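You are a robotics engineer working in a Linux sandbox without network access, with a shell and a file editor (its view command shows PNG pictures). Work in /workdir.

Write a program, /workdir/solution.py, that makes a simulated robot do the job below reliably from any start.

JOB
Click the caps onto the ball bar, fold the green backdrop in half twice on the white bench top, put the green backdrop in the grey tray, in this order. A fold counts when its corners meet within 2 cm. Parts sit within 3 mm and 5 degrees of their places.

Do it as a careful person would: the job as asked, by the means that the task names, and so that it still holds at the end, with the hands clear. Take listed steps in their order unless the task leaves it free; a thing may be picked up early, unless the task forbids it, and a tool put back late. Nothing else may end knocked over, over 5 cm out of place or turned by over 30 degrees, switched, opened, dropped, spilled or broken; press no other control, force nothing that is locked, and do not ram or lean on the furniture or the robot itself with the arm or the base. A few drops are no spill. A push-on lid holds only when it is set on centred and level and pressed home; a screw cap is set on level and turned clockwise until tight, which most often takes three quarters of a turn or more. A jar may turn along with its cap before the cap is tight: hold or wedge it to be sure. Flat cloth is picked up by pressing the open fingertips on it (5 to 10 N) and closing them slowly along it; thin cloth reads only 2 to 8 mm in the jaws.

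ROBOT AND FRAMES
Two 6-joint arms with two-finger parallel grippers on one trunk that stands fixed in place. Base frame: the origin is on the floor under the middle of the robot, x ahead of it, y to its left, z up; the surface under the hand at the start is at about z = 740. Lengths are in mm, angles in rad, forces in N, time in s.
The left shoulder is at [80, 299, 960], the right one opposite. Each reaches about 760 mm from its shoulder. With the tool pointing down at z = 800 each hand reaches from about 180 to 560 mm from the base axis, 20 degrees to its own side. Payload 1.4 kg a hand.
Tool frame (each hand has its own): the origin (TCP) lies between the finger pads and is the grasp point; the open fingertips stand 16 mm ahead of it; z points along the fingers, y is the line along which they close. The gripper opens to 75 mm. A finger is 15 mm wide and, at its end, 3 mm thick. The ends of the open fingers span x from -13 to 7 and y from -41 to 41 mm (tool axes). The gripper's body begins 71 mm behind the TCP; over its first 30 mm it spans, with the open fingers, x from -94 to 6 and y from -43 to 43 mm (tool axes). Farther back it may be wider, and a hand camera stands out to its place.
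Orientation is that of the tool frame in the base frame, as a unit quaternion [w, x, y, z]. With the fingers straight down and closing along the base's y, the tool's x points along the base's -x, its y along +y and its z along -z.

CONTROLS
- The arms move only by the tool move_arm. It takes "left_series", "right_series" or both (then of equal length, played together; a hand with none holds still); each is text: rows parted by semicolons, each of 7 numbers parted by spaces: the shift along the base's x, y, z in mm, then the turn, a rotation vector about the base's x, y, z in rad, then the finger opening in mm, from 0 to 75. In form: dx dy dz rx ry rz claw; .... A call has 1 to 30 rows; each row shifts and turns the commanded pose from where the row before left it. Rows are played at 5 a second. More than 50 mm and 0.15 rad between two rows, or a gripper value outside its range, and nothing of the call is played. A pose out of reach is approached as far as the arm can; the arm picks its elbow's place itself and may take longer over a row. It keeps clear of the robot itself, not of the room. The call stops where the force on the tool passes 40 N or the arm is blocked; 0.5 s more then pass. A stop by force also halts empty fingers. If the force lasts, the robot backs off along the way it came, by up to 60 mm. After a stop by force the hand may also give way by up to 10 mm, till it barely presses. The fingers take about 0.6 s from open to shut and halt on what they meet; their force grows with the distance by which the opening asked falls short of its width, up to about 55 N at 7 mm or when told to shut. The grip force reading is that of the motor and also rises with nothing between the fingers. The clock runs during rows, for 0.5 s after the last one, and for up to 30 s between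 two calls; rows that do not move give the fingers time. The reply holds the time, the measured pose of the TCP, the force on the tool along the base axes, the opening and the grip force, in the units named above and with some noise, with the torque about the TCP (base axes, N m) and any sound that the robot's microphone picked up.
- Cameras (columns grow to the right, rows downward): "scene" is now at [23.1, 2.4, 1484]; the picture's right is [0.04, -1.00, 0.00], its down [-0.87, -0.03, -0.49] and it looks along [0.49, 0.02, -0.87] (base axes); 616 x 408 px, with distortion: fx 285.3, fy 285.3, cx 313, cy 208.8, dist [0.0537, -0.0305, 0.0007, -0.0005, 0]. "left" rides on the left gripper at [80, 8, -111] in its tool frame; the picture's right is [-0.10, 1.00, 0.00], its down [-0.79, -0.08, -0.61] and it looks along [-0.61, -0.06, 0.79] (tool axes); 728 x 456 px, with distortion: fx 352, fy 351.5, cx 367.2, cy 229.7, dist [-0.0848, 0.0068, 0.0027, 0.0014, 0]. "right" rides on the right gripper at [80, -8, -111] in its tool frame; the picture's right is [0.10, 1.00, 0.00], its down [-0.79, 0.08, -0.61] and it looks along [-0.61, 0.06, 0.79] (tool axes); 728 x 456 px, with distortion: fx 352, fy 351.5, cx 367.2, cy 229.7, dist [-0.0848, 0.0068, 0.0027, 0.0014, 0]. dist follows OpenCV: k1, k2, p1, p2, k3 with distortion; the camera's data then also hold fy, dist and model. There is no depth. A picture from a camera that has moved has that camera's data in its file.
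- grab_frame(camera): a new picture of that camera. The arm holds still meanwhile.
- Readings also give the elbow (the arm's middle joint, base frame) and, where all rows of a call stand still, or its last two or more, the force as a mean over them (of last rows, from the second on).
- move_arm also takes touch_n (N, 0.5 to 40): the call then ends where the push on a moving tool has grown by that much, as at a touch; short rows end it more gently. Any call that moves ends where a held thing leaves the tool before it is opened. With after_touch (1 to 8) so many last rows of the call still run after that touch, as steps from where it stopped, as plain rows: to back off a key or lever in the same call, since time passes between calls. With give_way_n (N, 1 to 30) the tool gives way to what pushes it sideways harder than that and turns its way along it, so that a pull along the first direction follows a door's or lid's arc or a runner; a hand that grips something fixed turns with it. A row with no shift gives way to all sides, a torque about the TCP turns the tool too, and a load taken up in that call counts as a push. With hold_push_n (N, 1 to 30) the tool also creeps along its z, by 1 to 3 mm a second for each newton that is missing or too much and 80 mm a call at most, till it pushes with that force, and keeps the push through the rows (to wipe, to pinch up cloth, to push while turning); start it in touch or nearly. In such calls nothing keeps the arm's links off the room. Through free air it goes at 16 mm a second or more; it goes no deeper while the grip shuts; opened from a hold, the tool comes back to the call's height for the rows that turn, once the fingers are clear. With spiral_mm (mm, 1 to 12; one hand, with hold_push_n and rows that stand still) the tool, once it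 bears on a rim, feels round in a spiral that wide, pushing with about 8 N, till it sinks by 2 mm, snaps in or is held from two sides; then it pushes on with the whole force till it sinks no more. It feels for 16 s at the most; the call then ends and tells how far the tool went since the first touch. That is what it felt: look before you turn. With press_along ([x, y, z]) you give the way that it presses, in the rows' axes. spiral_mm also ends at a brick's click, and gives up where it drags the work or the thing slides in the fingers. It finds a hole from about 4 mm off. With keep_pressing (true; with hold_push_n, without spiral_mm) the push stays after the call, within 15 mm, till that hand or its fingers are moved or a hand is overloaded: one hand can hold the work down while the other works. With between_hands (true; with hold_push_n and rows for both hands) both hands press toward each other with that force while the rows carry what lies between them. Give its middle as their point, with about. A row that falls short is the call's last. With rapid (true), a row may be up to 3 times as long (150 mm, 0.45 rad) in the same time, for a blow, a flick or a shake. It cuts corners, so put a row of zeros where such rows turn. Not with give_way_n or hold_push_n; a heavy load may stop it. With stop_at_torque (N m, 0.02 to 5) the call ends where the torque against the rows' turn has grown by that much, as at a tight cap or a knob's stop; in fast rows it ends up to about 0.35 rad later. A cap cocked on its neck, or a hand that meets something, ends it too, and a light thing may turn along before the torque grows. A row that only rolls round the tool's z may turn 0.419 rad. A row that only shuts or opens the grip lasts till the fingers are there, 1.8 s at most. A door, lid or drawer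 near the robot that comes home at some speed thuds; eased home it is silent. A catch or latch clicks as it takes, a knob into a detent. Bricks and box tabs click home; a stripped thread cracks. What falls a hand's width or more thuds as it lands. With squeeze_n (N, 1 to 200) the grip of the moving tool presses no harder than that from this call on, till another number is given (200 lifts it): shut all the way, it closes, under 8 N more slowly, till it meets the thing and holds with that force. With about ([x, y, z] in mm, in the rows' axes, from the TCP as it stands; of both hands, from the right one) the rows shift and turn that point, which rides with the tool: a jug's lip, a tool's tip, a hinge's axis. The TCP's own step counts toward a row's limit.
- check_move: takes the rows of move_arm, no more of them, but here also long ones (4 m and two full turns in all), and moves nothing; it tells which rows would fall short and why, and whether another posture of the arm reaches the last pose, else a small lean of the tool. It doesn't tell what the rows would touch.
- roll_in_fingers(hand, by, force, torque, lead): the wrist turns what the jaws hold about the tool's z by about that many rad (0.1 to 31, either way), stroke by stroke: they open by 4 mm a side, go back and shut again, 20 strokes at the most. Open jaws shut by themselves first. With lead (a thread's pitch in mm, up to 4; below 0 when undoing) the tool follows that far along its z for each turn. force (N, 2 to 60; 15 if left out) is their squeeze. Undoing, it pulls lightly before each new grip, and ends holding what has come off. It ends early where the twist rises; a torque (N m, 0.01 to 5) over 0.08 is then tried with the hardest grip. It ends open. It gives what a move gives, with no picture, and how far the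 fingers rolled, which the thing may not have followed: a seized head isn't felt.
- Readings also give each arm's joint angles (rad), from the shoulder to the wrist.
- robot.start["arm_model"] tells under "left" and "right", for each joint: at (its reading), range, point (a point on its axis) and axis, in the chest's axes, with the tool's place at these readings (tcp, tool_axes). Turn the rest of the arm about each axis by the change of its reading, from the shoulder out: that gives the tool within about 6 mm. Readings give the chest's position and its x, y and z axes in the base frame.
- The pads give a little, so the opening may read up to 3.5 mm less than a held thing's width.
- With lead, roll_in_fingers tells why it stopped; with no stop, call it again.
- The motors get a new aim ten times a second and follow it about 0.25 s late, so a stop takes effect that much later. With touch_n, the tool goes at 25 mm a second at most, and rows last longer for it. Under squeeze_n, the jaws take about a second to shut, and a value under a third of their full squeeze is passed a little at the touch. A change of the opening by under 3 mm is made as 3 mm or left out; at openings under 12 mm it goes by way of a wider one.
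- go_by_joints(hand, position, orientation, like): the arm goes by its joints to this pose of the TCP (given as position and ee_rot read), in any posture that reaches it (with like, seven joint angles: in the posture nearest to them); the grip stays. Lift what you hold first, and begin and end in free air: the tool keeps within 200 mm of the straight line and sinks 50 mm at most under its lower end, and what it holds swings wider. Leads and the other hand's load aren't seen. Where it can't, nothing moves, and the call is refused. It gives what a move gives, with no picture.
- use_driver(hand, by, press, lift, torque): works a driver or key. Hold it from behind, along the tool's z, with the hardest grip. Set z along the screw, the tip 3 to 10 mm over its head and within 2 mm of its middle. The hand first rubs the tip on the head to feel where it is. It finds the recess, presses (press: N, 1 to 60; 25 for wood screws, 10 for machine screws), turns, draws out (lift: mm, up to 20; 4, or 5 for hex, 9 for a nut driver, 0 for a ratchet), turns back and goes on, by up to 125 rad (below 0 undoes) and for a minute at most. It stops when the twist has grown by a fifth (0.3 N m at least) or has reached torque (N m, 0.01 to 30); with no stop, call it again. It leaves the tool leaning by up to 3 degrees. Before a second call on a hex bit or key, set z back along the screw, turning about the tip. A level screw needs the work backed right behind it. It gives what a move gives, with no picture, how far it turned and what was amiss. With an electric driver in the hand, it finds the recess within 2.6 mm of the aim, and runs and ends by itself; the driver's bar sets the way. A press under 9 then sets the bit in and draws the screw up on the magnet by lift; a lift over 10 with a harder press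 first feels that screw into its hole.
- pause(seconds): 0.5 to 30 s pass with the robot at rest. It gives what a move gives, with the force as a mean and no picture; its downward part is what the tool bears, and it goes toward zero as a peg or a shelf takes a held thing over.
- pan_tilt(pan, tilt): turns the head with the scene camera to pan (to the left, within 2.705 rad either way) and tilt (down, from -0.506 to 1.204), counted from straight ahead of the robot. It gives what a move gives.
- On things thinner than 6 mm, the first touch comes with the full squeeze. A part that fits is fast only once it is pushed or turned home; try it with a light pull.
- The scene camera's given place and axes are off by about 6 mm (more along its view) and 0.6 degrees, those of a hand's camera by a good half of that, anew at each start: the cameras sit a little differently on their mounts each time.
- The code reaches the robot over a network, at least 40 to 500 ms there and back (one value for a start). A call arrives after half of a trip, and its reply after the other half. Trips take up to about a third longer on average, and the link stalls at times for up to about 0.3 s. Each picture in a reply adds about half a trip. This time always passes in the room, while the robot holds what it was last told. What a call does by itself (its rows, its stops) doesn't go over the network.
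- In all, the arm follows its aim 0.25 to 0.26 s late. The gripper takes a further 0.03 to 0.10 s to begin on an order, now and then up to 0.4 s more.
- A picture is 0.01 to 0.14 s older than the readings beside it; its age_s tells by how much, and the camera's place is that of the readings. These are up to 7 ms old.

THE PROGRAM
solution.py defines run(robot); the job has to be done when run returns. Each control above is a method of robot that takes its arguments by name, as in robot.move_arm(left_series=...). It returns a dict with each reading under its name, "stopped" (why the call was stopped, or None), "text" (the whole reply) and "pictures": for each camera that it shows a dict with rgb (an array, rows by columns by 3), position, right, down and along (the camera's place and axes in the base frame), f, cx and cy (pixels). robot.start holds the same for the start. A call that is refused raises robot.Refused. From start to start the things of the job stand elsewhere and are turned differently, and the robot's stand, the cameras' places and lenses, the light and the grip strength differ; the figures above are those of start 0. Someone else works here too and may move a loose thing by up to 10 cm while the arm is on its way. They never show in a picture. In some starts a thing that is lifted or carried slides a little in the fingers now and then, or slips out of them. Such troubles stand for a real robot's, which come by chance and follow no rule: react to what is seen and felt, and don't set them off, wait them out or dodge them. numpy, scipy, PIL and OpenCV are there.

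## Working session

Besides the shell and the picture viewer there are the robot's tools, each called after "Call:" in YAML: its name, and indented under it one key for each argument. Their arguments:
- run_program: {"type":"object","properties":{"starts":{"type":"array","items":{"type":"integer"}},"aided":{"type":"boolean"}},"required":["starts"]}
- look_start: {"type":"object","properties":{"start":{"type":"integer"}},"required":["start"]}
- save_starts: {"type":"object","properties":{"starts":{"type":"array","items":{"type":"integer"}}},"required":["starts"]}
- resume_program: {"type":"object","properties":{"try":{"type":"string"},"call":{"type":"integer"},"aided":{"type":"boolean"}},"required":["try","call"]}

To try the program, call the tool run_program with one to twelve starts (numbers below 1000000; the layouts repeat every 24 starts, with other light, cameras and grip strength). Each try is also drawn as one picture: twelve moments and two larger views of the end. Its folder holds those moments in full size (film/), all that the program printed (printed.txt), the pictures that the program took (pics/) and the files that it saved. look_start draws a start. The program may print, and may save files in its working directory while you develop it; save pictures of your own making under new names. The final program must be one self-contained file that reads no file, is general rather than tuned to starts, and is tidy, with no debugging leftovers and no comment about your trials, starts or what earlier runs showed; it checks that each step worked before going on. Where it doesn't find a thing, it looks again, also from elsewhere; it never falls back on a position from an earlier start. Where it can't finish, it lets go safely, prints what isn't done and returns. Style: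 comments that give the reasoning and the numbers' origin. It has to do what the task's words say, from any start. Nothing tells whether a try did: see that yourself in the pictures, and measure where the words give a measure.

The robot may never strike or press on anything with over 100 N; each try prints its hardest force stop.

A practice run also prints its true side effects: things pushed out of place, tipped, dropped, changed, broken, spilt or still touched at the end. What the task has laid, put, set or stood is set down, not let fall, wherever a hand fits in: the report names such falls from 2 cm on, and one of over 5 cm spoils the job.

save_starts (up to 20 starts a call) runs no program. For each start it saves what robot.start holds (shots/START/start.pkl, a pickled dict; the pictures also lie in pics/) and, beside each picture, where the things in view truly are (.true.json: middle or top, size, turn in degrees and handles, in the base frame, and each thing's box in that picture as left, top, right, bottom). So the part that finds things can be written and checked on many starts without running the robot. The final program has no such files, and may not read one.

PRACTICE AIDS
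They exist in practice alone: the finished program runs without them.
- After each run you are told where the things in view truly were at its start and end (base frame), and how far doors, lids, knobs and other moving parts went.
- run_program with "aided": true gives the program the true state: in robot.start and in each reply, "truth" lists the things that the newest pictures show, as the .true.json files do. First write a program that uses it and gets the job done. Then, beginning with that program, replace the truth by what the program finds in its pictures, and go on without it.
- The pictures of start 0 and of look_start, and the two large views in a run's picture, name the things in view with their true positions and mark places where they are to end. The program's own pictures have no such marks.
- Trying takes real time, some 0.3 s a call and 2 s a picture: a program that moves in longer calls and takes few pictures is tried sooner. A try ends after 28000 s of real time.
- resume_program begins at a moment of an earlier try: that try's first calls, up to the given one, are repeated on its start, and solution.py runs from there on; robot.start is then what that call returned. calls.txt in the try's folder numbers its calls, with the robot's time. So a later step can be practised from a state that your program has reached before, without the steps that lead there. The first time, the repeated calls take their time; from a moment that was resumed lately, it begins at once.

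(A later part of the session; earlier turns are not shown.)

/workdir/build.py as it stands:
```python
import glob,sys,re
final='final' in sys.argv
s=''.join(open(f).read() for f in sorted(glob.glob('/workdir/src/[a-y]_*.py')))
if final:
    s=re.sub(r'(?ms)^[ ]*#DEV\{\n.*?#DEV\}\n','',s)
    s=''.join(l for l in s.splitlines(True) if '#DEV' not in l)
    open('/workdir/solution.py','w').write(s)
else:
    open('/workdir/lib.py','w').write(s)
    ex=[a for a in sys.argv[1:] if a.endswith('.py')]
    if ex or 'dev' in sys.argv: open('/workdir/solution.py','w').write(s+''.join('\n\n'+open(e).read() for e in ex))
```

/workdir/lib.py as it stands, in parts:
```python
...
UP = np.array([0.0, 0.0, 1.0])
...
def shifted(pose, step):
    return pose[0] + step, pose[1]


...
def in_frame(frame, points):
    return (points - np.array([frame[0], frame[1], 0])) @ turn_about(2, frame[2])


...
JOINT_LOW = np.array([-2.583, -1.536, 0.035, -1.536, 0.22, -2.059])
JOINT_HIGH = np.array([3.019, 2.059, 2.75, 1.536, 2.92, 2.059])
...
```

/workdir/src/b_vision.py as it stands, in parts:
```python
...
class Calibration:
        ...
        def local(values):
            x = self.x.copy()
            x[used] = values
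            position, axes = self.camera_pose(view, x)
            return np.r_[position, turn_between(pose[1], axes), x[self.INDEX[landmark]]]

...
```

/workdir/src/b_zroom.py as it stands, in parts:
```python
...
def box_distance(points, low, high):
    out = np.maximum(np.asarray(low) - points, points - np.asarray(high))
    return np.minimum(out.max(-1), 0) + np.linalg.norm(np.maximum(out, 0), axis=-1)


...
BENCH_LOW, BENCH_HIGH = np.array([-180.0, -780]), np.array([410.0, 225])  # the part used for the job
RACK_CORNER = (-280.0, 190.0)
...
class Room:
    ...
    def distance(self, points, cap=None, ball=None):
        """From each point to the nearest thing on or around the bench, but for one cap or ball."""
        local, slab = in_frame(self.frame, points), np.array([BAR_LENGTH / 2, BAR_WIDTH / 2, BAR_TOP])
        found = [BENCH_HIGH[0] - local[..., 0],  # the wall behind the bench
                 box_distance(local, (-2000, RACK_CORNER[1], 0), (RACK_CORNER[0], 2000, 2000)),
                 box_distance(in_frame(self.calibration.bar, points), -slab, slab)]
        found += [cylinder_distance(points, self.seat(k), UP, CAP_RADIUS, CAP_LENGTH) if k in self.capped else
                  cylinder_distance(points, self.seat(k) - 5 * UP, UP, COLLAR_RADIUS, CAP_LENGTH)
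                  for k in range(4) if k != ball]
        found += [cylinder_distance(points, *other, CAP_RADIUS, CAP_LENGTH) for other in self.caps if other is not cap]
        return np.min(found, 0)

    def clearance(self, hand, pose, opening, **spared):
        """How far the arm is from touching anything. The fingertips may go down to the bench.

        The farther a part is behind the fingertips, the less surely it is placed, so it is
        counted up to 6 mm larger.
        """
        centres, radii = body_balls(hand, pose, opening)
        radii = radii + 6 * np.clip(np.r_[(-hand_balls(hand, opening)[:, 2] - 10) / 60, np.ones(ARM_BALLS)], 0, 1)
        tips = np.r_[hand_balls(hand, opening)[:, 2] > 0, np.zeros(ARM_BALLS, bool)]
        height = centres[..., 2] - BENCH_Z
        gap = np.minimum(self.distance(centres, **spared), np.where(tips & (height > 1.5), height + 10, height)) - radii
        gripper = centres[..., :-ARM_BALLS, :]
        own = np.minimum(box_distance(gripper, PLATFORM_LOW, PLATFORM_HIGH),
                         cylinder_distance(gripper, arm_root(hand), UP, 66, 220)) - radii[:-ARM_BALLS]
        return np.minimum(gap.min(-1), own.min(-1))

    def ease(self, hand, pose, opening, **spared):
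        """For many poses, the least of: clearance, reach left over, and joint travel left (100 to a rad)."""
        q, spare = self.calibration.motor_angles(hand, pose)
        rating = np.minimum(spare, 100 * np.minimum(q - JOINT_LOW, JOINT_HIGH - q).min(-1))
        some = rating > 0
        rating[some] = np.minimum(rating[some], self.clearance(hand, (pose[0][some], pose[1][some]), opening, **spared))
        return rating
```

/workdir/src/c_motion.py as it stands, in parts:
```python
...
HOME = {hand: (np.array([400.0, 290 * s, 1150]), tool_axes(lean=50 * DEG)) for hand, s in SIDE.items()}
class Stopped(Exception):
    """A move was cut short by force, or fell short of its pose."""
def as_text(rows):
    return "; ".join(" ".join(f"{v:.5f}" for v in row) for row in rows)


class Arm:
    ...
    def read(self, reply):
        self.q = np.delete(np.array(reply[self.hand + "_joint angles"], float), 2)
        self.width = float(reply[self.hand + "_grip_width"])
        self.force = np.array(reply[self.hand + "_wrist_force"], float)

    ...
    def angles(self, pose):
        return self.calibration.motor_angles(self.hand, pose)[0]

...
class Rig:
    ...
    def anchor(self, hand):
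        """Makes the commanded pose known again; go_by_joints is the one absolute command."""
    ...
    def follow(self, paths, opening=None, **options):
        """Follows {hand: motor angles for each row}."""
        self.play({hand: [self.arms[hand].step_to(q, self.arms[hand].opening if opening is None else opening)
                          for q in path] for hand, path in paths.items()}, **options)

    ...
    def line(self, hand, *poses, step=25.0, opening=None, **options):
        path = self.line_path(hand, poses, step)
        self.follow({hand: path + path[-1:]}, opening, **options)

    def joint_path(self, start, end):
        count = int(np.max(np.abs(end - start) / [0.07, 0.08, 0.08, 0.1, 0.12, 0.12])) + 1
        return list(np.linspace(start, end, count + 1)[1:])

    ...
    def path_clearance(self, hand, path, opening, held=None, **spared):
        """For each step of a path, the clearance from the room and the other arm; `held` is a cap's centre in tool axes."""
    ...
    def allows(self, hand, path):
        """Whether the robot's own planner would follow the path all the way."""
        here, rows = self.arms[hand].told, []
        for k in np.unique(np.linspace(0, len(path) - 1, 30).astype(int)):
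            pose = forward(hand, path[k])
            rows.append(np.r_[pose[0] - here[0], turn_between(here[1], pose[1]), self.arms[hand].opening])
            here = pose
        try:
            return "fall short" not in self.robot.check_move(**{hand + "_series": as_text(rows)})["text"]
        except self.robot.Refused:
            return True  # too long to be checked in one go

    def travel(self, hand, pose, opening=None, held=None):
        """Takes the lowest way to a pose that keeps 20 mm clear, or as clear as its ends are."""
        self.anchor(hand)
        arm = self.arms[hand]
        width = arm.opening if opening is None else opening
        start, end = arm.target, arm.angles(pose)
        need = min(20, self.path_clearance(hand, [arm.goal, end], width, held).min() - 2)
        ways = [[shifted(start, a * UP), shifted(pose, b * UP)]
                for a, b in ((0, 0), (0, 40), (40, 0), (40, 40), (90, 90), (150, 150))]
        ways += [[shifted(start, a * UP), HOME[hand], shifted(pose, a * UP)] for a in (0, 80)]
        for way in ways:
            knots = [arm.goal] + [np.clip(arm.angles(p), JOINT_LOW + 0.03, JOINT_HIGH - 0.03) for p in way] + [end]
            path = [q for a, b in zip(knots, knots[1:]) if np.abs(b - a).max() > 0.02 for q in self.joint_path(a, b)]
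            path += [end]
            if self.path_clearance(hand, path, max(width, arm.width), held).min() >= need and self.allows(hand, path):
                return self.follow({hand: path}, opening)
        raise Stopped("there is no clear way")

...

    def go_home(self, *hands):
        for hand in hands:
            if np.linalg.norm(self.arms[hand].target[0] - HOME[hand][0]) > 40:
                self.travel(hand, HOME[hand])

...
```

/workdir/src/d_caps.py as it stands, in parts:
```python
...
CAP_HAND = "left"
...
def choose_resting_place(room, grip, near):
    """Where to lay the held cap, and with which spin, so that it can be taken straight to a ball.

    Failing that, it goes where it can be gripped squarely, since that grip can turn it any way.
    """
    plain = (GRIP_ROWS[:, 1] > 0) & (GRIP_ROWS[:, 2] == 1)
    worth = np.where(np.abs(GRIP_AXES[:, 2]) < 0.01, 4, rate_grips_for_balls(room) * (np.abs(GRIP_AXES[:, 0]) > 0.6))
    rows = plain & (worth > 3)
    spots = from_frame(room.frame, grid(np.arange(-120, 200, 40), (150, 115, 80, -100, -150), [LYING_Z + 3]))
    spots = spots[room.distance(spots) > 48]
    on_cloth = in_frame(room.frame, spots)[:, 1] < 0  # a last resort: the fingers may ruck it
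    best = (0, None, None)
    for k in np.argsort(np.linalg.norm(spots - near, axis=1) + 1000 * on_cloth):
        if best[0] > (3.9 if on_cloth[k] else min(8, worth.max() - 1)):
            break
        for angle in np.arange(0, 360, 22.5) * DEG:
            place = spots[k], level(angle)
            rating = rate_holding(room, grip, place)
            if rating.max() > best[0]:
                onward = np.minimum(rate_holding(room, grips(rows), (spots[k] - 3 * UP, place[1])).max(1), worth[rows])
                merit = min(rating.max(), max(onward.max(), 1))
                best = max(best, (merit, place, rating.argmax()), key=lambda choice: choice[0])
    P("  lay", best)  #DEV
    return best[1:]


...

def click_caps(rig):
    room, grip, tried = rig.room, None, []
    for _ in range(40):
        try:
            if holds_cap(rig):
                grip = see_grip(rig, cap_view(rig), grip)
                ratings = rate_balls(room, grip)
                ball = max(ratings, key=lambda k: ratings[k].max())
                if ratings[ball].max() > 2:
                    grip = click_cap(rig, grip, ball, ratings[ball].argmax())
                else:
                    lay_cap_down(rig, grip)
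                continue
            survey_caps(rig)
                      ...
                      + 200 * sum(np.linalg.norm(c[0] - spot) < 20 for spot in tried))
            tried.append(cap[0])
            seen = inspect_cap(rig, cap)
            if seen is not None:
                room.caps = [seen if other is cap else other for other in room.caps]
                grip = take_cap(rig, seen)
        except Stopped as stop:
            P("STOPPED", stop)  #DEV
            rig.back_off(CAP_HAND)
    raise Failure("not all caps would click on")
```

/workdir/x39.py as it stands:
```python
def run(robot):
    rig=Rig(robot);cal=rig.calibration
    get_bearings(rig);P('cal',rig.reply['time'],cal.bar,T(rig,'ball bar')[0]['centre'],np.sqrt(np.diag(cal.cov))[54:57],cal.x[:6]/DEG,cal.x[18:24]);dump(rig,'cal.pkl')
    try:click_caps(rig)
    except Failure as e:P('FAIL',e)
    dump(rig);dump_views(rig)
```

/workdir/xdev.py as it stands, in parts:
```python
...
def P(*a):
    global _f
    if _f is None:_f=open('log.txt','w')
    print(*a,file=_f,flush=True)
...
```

```bash
cd /workdir && python3 - <<'E'
p='/workdir/src/b_zroom.py';s=open(p).read()
s=s.replace('''        found = [BENCH_HIGH[0] - local[..., 0],  # the wall behind the bench
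                 box_distance(local, (-2000, RACK_CORNER[1], 0), (RACK_CORNER[0], 2000, 2000)),
''','''        found = [BENCH_HIGH[0] - local[..., 0],  # the wall behind the bench
''')
s=s.replace('''        return np.minimum(gap.min(-1), own.min(-1))
''','''        # The elbow may have to pass the rack closely. Its outline includes a margin, so a mm counts as four.
        rack = box_distance(in_frame(self.frame, centres), (-2000, RACK_CORNER[1], 0), (RACK_CORNER[0], 2000, 2000)) - radii
        return np.minimum(np.minimum(gap, 4 * rack).min(-1), own.min(-1))
''')
s=s.replace('"""From each point to the nearest thing on or around the bench, but for one cap or ball."""','"""From each point to the nearest thing on or behind the bench, but for one cap or ball."""')
open(p,'w').write(s)
p='/workdir/src/c_motion.py';s=open(p).read()
a=s.index("    def travel(");b=s.index("    def go_home(")
s=s[:a]+'''    def paths_to(self, hand, pose):
        """Ways to a pose in joint space: direct ones first, then higher ones, then roundabout ones."""
        arm = self.arms[hand]
        start, end, inward = arm.target, arm.angles(pose), np.array([0.2, 0, 0, 0, 0, 0])
        for detour in ("none", "inward", "home"):
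            for rise, fall in ((0, 0), (0, 40), (40, 0), (40, 40), (90, 90), (150, 150)):
                a, b = (np.clip(arm.angles(shifted(p, h * UP)), JOINT_LOW + 0.03, JOINT_HIGH - 0.03)
                        for p, h in ((start, rise), (pose, fall)))
                between = {"none": [], "inward": [a + inward, b + inward], "home": [arm.angles(HOME[hand])]}[detour]
                knots = [arm.goal, a, *between, b, end]
                yield [q for c, d in zip(knots, knots[1:]) if np.abs(d - c).max() > 0.02 for q in self.joint_path(c, d)] + [end]

    def travel(self, hand, pose, opening=None, held=None):
        """Takes the first way to a pose that keeps 20 mm clear, or as clear as its ends are; else the clearest."""
        self.anchor(hand)
        arm = self.arms[hand]
        width = max(arm.width, opening or 0)
        ends = self.path_clearance(hand, [arm.goal, arm.angles(pose)], width, held).min() - 2
        tight = []
        for path in self.paths_to(hand, pose):
            gap = self.path_clearance(hand, path, width, held).min()
            if gap < min(20, ends):
                tight.append((gap, path))
            elif self.allows(hand, path):
                return self.follow({hand: path}, opening)
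        P("  TIGHT", ends, [round(g) for g, _ in tight], arm.goal, arm.angles(pose))  #DEV
        for gap, path in sorted(tight, key=lambda way: -way[0]):
            if gap > 2 and self.allows(hand, path):
                return self.follow({hand: path}, opening)
        raise Stopped("there is no clear way")

    def back_off(self, hand):
        """Lifts a hand clear of whatever stopped it, as far as there is room."""
        arm = self.arms[hand]
        for _ in range(2):
            try:
                self.anchor(hand)
                pose = shifted(arm.target, 30 * UP)
                before, after = (self.room.ease(hand, (p[0][None], p[1][None]), arm.width)[0] for p in (arm.target, pose))
                if before < 20 and after > min(before, 2):
                    self.line(hand, pose)
            except Stopped:
                continue

'''+s[b:]
s=s.replace('''            return "fall short" not in self.robot.check_move(**{hand + "_series": as_text(rows)})["text"]
''','''            text = self.robot.check_move(**{hand + "_series": as_text(rows)})["text"]
            if "fall short" in text: P("  CHECK", path[-1], [l[:300] for l in text.splitlines() if "short" in l])  #DEV
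            return "fall short" not in text
''')
open(p,'w').write(s)
p='/workdir/src/d_caps.py';s=open(p).read()
s=s.replace('''    spots = spots[room.distance(spots) > 48]
''','''    spots = spots[room.distance(spots) > 48]
''')
s=s.replace('''def click_caps(rig):
    room, grip, tried = rig.room, None, []
    for _ in range(40):
''','''def click_caps(rig):
    room, grip, tried, stops = rig.room, None, [], 0
    for _ in range(40):
        if stops > 6:
            break
''')
s=s.replace('''            rig.back_off(CAP_HAND)
''','''            stops += 1
            rig.back_off(CAP_HAND)
''')
open(p,'w').write(s)
E
python3 build.py xdev.py x39.py
```

```text
(no output)
```

Call:
run_program:
  starts: [15,8]
  aided: true

```text
start 15: the program ran to its end; ended at 469 s after 261 calls; force stops 0; side effects: none; picture: runs/082_start15/film.png
truly, at the start (base frame, mm): sphere cap middle [350.0, 372.0, 759.0], turned -45.0 degrees; sphere cap middle [578.0, 387.0, 759.0], turned 165.0 degrees; sphere cap middle [447.0, 442.0, 759.0], turned 16.0 degrees; sphere cap middle [781.0, 329.0, 759.0], turned -118.0 degrees; green backdrop middle [533.0, 34.0, 741.0], its own corners [[368.0, 212.0, 741.0], [393.0, -166.0, 741.0], [700.0, -145.0, 741.0], [672.0, 233.0, 742.0]], 99% lying open; white bench top top [598.0, -295.0, 740.0], turned -90.0 degrees; tray top [506.0, -340.0, 744.0], turned -98.0 degrees; ball bar middle [483.0, 290.0, 771.0], turned -90.0 degrees
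truly, at the end (base frame, mm): sphere cap middle [448.0, 290.0, 783.0], turned -104.0 degrees; sphere cap middle [518.0, 290.0, 783.0], turned -97.0 degrees; sphere cap middle [588.0, 290.0, 783.0], turned 96.0 degrees; sphere cap middle [378.0, 290.0, 783.0], turned 147.0 degrees; green backdrop middle [533.0, 34.0, 741.0], its own corners [[368.0, 212.0, 741.0], [393.0, -166.0, 741.0], [700.0, -145.0, 741.0], [672.0, 233.0, 742.0]], 99% lying open; white bench top top [598.0, -295.0, 740.0], turned -90.0 degrees; tray top [506.0, -340.0, 744.0], turned -98.0 degrees; ball bar middle [483.0, 290.0, 771.0], turned -90.0 degrees; grey tray middle [506.0, -340.0, 752.0], turned -98.0 degrees

start 8: the program ran to its end; ended at 416 s after 204 calls; force stops 0; side effects: none; picture: runs/082_start8/film.png
truly, at the start (base frame, mm): sphere cap middle [396.0, 356.0, 759.0], turned -61.0 degrees; sphere cap middle [517.0, 349.0, 759.0], turned 155.0 degrees; sphere cap middle [564.0, 278.0, 759.0], turned 156.0 degrees; sphere cap middle [723.0, 272.0, 759.0], turned 1.0 degrees; green backdrop middle [544.0, -51.0, 741.0], its own corners [[375.0, 124.0, 741.0], [408.0, -254.0, 741.0], [714.0, -226.0, 741.0], [679.0, 150.0, 742.0]], 99% lying open; white bench top top [648.0, -395.0, 740.0], turned -90.0 degrees; tray top [537.0, -461.0, 744.0], turned -85.0 degrees; ball bar middle [533.0, 190.0, 771.0], turned -90.0 degrees
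truly, at the end (base frame, mm): sphere cap middle [638.0, 190.0, 783.0], turned 116.0 degrees; sphere cap middle [568.0, 190.0, 783.0], turned 97.0 degrees; sphere cap middle [498.0, 190.0, 783.0], turned -100.0 degrees; sphere cap middle [428.0, 190.0, 783.0], turned 166.0 degrees; green backdrop middle [544.0, -51.0, 741.0], its own corners [[375.0, 124.0, 741.0], [408.0, -254.0, 741.0], [714.0, -226.0, 741.0], [679.0, 150.0, 742.0]], 99% lying open; white bench top top [648.0, -395.0, 740.0], turned -90.0 degrees; tray top [537.0, -461.0, 744.0], turned -85.0 degrees; ball bar middle [533.0, 190.0, 771.0], turned -90.0 degrees; red reject bin middle [110.0, 561.0, 1010.0], turned 0.0 degrees; grey tray middle [537.0, -461.0, 752.0], turned -85.0 degrees
```

```bash
cd /workdir; cat > cl.sh <<'E'
#!/bin/bash
# cl.sh run [regex]: compact log
grep -E "${2:-.}" runs/$1/log.txt | grep -vE "  (half|over t|at t|laid t|inspect|above|grip)|'taken'" | sed -E 's/np.float(64|32)//g; s/array//g; s/ +/ /g;s/([0-9]\.[0-9])[0-9]{3,}/\1/g; s/([0-9])\.0?([], ])/\1\2/g' | cut -c1-${W:-200}
E
chmod +x cl.sh; ./cl.sh 082_start15 "cal|roll|hook|CHECK|TIGHT|STOP|REPLY|take|lay"; ./cl.sh 082_start8 "cal|roll|hook|CHECK|TIGHT|STOP|REPLY|take|lay"; grep inspect runs/08[12]*/log.txt | awk '{printf "%.2f/%.2f ", $(NF-2), $(NF-1)}'; cp -r src src_bak_0330
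```

```text
cal 45.4 [484.17 287.46 -0 ] [483, 290, 771] [2.77 2.99 0.01] [ 0.21 -0.81 0.75 -3.93 -0.84 -3.05] [ 0.71 -0.03 -1.87 -13.02 0.35 0.34]
 take [105 8 1] direct -0.4 pick 11.6 11.7
 lay ((7.0), (([364.54, 368.03, 762 ]), ([ 0.38, -0.92, 0 ])), np.int64(13))
 take [90 8 1] direct -9 pick 11.9 11.9
 lay ((10.7), (([444.71, 402.65, 762 ]), ([-0, -1, 0])), np.int64(13))
 take [60 8 10] direct 11.7 pick 11.7 11.7
 REPLY 184.5 ['heard: snap']
 take [-45 8 1] direct 11.6 pick 11.8 11.8
 REPLY 232.8 ['heard: snap']
 take [-45 8 1] direct 11.4 pick 11.4 11.6
 REPLY 288.6 ['heard: snap']
 take [-20 16 10] direct -45 pick -45.1 -45.0
 roll [-0.88 0.47 0 ] -5.1 -85.2 2.6 34 -12 30 [ 12.11 70 -60 ]
 hook t 318.1 [794.93 302.91 781.38] e [ 0.74 -0.69 -0.65] [-0.33 1.04 -0.14] F [1.9 0.4 2.2] w 0 45.5 [([769, 336, 759], 150, 90)]
 rolled t 323.3 [744 326.69 782.59] e [ 3.17 -1.76 2.19] [-0.05 -1.23 -0.16] F [12 -0.2 -6 ] w 0 44.9 [([752, 350, 759], 147, 90)]
 take [-15 8 10] direct -1.3 pick -1.3 -1.3
 roll [-0.84 0.55 0 ] 9.7 -35.9 2.5 34 -12 20 [ 3.88 62 30 ]
 hook t 353.8 [766.72 313.08 771.21] e [ 0.6 -3.47 -3.08] [-0.22 -0.3 -0.36] F [-14.2 -1.3 5.8] w 0 43.9 [([759, 347, 759], 136, 90)]
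 rolled t 359.3 [721.51 346.29 777.82] e [ 5.74 -1.92 4.36] [-0.26 -1.24 -0.49] F [10.1 -1.3 -4 ] w 0 44.1 [([730, 377, 759], 134, 90)]
 take [-35 0 1] direct -0.5 pick -0.7 -0.3
 roll [-0.67 0.74 0 ] 0.5 -1.4 4.4 30 0 20 [-3.45 42 90 ]
 hook t 393.6 [742.54 349.87 779.93] e [3.1 0.38 6.45] [-0.25 -0.43 0.1 ] F [-6.9 1.1 1.2] w 0 44.7 []
 rolled t 398.6 [700.42 391 766.67] e [ 0.92 -0.13 -6.56] [-0.19 0.8 0.25] F [14.3 0.6 -4.3] w 0 44.9 [([689, 431, 759], -47, 90)]
 take [-45 0 5] direct 11.6 pick 11.6 11.6
 CHECK [ 0.44 0.72 1.73 1.15 2.26 -0.94] ['left hand would fall short: row 6, 7 (row 6: the arm is stretched; short by 15 mm and 0 rad; another posture of the arm reaches the last pose)']
 REPLY 458.3 ['heard: snap']
 TIGHT 24.9 [7, -41, 8, -41, -91, -112, -17, -54, -18, -54, -116, -142, -3, -41, -3, -41, -91, -112] [ 0.65 0.28 2.3 -0.01 2.29 1.25] [ 0.65 -0.11 2.52 0.37 1.99 -1.25]
cal 45.2 [531.5 189 -0.01] [533, 190, 771] [2.94 3.34 0.01] [ 0.49 -0.82 1.17 -1.81 1.34 0.21] [ 0.39 0.06 -3.5 -4.96 -0.45 0 ]
 take [60 8 10] direct 8.5 pick 8.8 11.7
 REPLY 101.2 ['heard: snap']
 take [-90 8 1] direct -1.2 pick 11.8 11.8
 lay ((7.0), (([492.37, 339.23, 762 ]), ([0.92, 0.38, 0 ])), np.int64(5))
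 TIGHT 20.2 [-15, -14, -19, -18, -17, -15, -10, 8, -10, 3, -6, -6, -15, -15, -19, -19, -20, -17] [-0.08 0.97 1.05 1.18 1.62 0.31] [ 0.03 -0.17 1.5 0.97 1.57 0.02]
 take [-40 16 5] direct 11.5 pick 10.9 11.9
 TIGHT 14 [-24, -9, -10, 11, 3, 4, -26, -24, -7, 2, 6, 4, -14, -17, -14, -17, -20, -16] [ 0.11 0.43 2.22 -0.27 2.04 0.22] [-0.09 1.03 1.01 1.08 0.8 1.63]
 REPLY 222.5 ['heard: snap']
 TIGHT 22.7 [-7, -6, -10, -9, -9, -7, -10, 8, -10, 8, 15, 16, -7, -7, -10, -10, -12, -8] [-0.08 1.02 1.02 1.06 0.83 1.65] [ 0.03 -0.17 1.5 0.97 1.57 0.02]
 take [-45 8 5] direct 11.6 pick 11.7 11.9
 REPLY 295.9 ['heard: snap']
 take [140 8 10] direct -9 pick 11.9 11.9
 lay ((6.8), (([411.96, 269.69, 762 ]), ([-0.71, -0.71, 0 ])), np.int64(17))
 take [60 8 1] direct 8.3 pick 6.9 11.8
 TIGHT 14 [-18, 3, -10, -12, -32, -37, -33, -22, -17, 2, -24, -32, -39, -39, -45, -45, -50, -51] [-0.14 1.07 1.06 1.46 1.23 0.59] [ 0.17 0.16 2.6 -0.61 1.25 -0.19]
 REPLY 404.9 ['heard: snap', 'stopped in row 3 (left hand): the arm was blocked; the commanded pose is now the measured one']
0.69/0.69 0.67/0.98 0.55/0.94 0.70/0.52 0.63/0.94 0.73/0.42 0.63/0.57 0.74/0.43 0.69/1.03 0.71/0.68 0.75/0.59 0.68/0.99 0.78/0.44 0.89/0.28 0.75/0.64 0.70/0.31 0.72/0.56 0.64/0.73 0.68/0.96 0.71/0.89 0.60/0.72 0.72/1.01 0.72/1.01 0.72/1.02 0.72/1.00 0.72/0.99 0.72/0.99 0.72/0.99 0.72/1.01 0.72/1.01 0.72/0.97 0.72/1.00 0.72/0.94 0.72/1.01 0.72/1.00 0.72/1.00 0.72/0.97 0.72/1.03 0.72/1.03 0.72/1.01 0.72/1.00 0.72/1.00 0.72/0.97 0.72/1.01 0.72/1.02 0.72/0.99 0.72/0.97 0.72/0.98 0.72/1.01 0.72/1.01 0.72/0.99 0.68/0.98 0.69/0.98 0.66/0.87 0.61/0.91 0.58/0.83 0.70/1.03 0.68/0.97 0.70/0.30 0.71/0.57 0.65/0.68 0.68/0.95 0.66/0.92 0.61/0.73 0.71/1.00 0.76/1.01 0.71/1.06 0.72/1.03 0.66/0.99 0.65/0.88 0.66/0.96 0.72/1.09 0.72/1.00 0.88/0.34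 0.69/0.67 
```

```bash
cd /workdir && cat x31.py; echo ------; cat x33.py; echo ------; cat x23.py; echo -----
```

```text
def run(robot):
    off=2
    rig=restore(robot,'/workdir/runs/017_start0/state.pkl');cal=rig.calibration
    C=cloth(rig);w=40;L=308
    u=unit(C[2]+C[3]-C[0]-C[1]);u[2]=0;v=np.cross(UP,u);yaw=heading(u)
    def R(h,lean,yaw=0):return turn_about(1,-lean*DEG)@tool_axes(yaw-SIDE[h]*np.pi/2)
    g={h:raised(C[0 if h=='left' else 1]+(L/2+off)*u-SIDE[h]*v*14) for h in SIDE}
    top_pinch(rig,{h:press_pose(g[h],R(h,0,yaw),w) for h in SIDE},w)
    span=np.linalg.norm(rig.arms['left'].pose[0]-rig.arms['right'].pose[0])-2;y0=15;x0=335
    def at(x,z,lean):return {h:tip_pose(np.array([x,y0+SIDE[h]*span/2,741+z]),R(h,lean)) for h in SIDE}
    def go(*W,step=20):lines(rig,{h:[w[h] for w in W] for h in SIDE},step=step)
    lines(rig,{h:[shifted(rig.arms[h].target,30*UP)] for h in SIDE})
    go(at(x0+L/2,L/2,20),at(x0+L/2+30,L/2+20,22));rig.note(robot.pause(seconds=1));st(rig,'hang')
    C=cloth(rig);P(*[np.linalg.norm(C-tip(rig.arms[h]),axis=1).round() for h in SIDE])
    go(at(x0+L/2+20,L/2,22),at(x0+L/2-55,L/2-45,22),step=10);st(rig,'ramp')
    go(at(x0+25,28,25))
    go(at(x0,8,35),step=10);st(rig,'down')
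    rig.grip({h:30 for h in SIDE},rows=1)
    lines(rig,{h:[shifted(rig.arms[h].target,np.array([-25,0,25.])),shifted(rig.arms[h].target,np.array([-25,0,90.]))] for h in SIDE})
    park(rig);rig.note(robot.pause(seconds=.5));st(rig,'end');dump(rig);pics(rig,'scene')
------
def run(robot):
    bite,H=variant([(43,240)])
    rig=restore(robot,'/workdir/runs/066_start0/state.pkl');cal=rig.calibration
    C=cloth(rig);r=rig.arms['right'];l=rig.arms['left'];v=unit(C[0]+C[3]-C[1]-C[2]);v[2]=0;u=np.cross(v,UP);yaw=heading(u)
    Cc=raised((C[1]+C[2])/2);B=Cc-153*u
    def Rs(k,m=0):return {'right':tool_axes(yaw+15*k*DEG,(0+15*k+5*m)*DEG,25*k*DEG),'left':tool_axes(yaw-(40-10*k)*DEG,(45+5*k+12*m)*DEG)}
    R=Rs(0)
    g=edge_pinches(rig,{'right':(Cc-10*u,v,R['right'])},bite,F=11,pic=False);pics(rig,'right')
    t0={'right':raised(g['right'][0]+16*g['right'][1][:,2])}
    lines(rig,{'right':[tipat(t0['right']+5*UP,tool_axes(yaw+10*DEG,0*DEG,20*DEG))]})
    g=edge_pinches(rig,{'left':(B+10*u,R['left'][:,1],R['left'])},bite,F=11,pic=False);pics(rig,'left')
    P('gap',gap_between(*[body_balls(h,rig.arms[h].pose,4) for h in SIDE]))
    t0['left']=raised(g['left'][0]+16*g['left'][1][:,2]);P(t0,Cc,B)
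    def at(dy,z,k,m=0):R=Rs(k,m);return {h:tipat(t0[h]+dy*v+z*UP,R[h]) for h in SIDE}
    def go(*W,step=20):
        lines(rig,{h:[w[h] for w in W] for h in SIDE},step=step);P('gap',gap_between(*[body_balls(h,rig.arms[h].pose,4) for h in SIDE]))
    go(at(0,40,1));st(rig,'lift');pics(rig,'right','left')
    go(at(0,120,1),at(0,H,1,1),step=25);st(rig,'high')
    go(at(0,160,1,.5));st(rig,'turn');pics(rig,'right','left')
    C=cloth(rig);D=(C[0]+C[3])/2;dy=(D-t0['right'])@v-40;P('dy',dy,'dx',(D-Cc)@u)
    go(at(dy-120,130,1),at(dy-30,40,1),at(dy,10,1),step=12);st(rig,'down');pics(rig,'right','left');dump(rig,t0=t0,v=v,u=u,dy=dy)
    rig.grip({h:40 for h in SIDE},rows=1);st(rig,'open');pics(rig,'right','left')
    go(at(dy+70,6,1),at(dy+70,90,1),step=12);st(rig,'up');pics(rig,'right','left')
    park(rig);rig.note(robot.pause(seconds=.5));st(rig,'end',[]);pics(rig,'scene');dump(rig,'end.pkl')
------
def run(robot):
    zr,side=variant([(45,0),(80,20)])
    rig=restore(robot,'/workdir/runs/042_start0/state.pkl');cal=rig.calibration
    r=rig.arms['right'];w=55;yr=-38
    pose=press_pose(np.array([425,yr,741.]),RR(8,0),w)
    rig.swing({'right':r.angles(shifted(pose,70*UP))},opening=w);pics(rig,'right')
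    top_pinch(rig,{'right':pose},w,12,first=False);pics(rig,'right')
    def go(*W,step=15):lines(rig,{'right':[tipat(np.array([x,y,741+z]),RR(8,s)) for x,y,z,s in W]},step=step)
    go((425,yr-20,12,side),(422,-120,zr,side));st(rig,'a',['right']);pics(rig,'right','scene')
    go((418,-230,zr,side));st(rig,'b',['right']);pics(rig,'right','scene')
    go((414,-320,zr,side));st(rig,'c',['right']);pics(rig,'scene')
    go((412,-390,20,side),(412,-425,8,side));st(rig,'d',['right'])
    rig.grip({'right':30},rows=1)
    lines(rig,{'right':[shifted(r.target,np.array([0,-10,10.])),shifted(r.target,np.array([0,-10,100.]))]});st(rig,'up',[]);pics(rig,'right')
    park(rig);pics(rig,'scene')
-----
```

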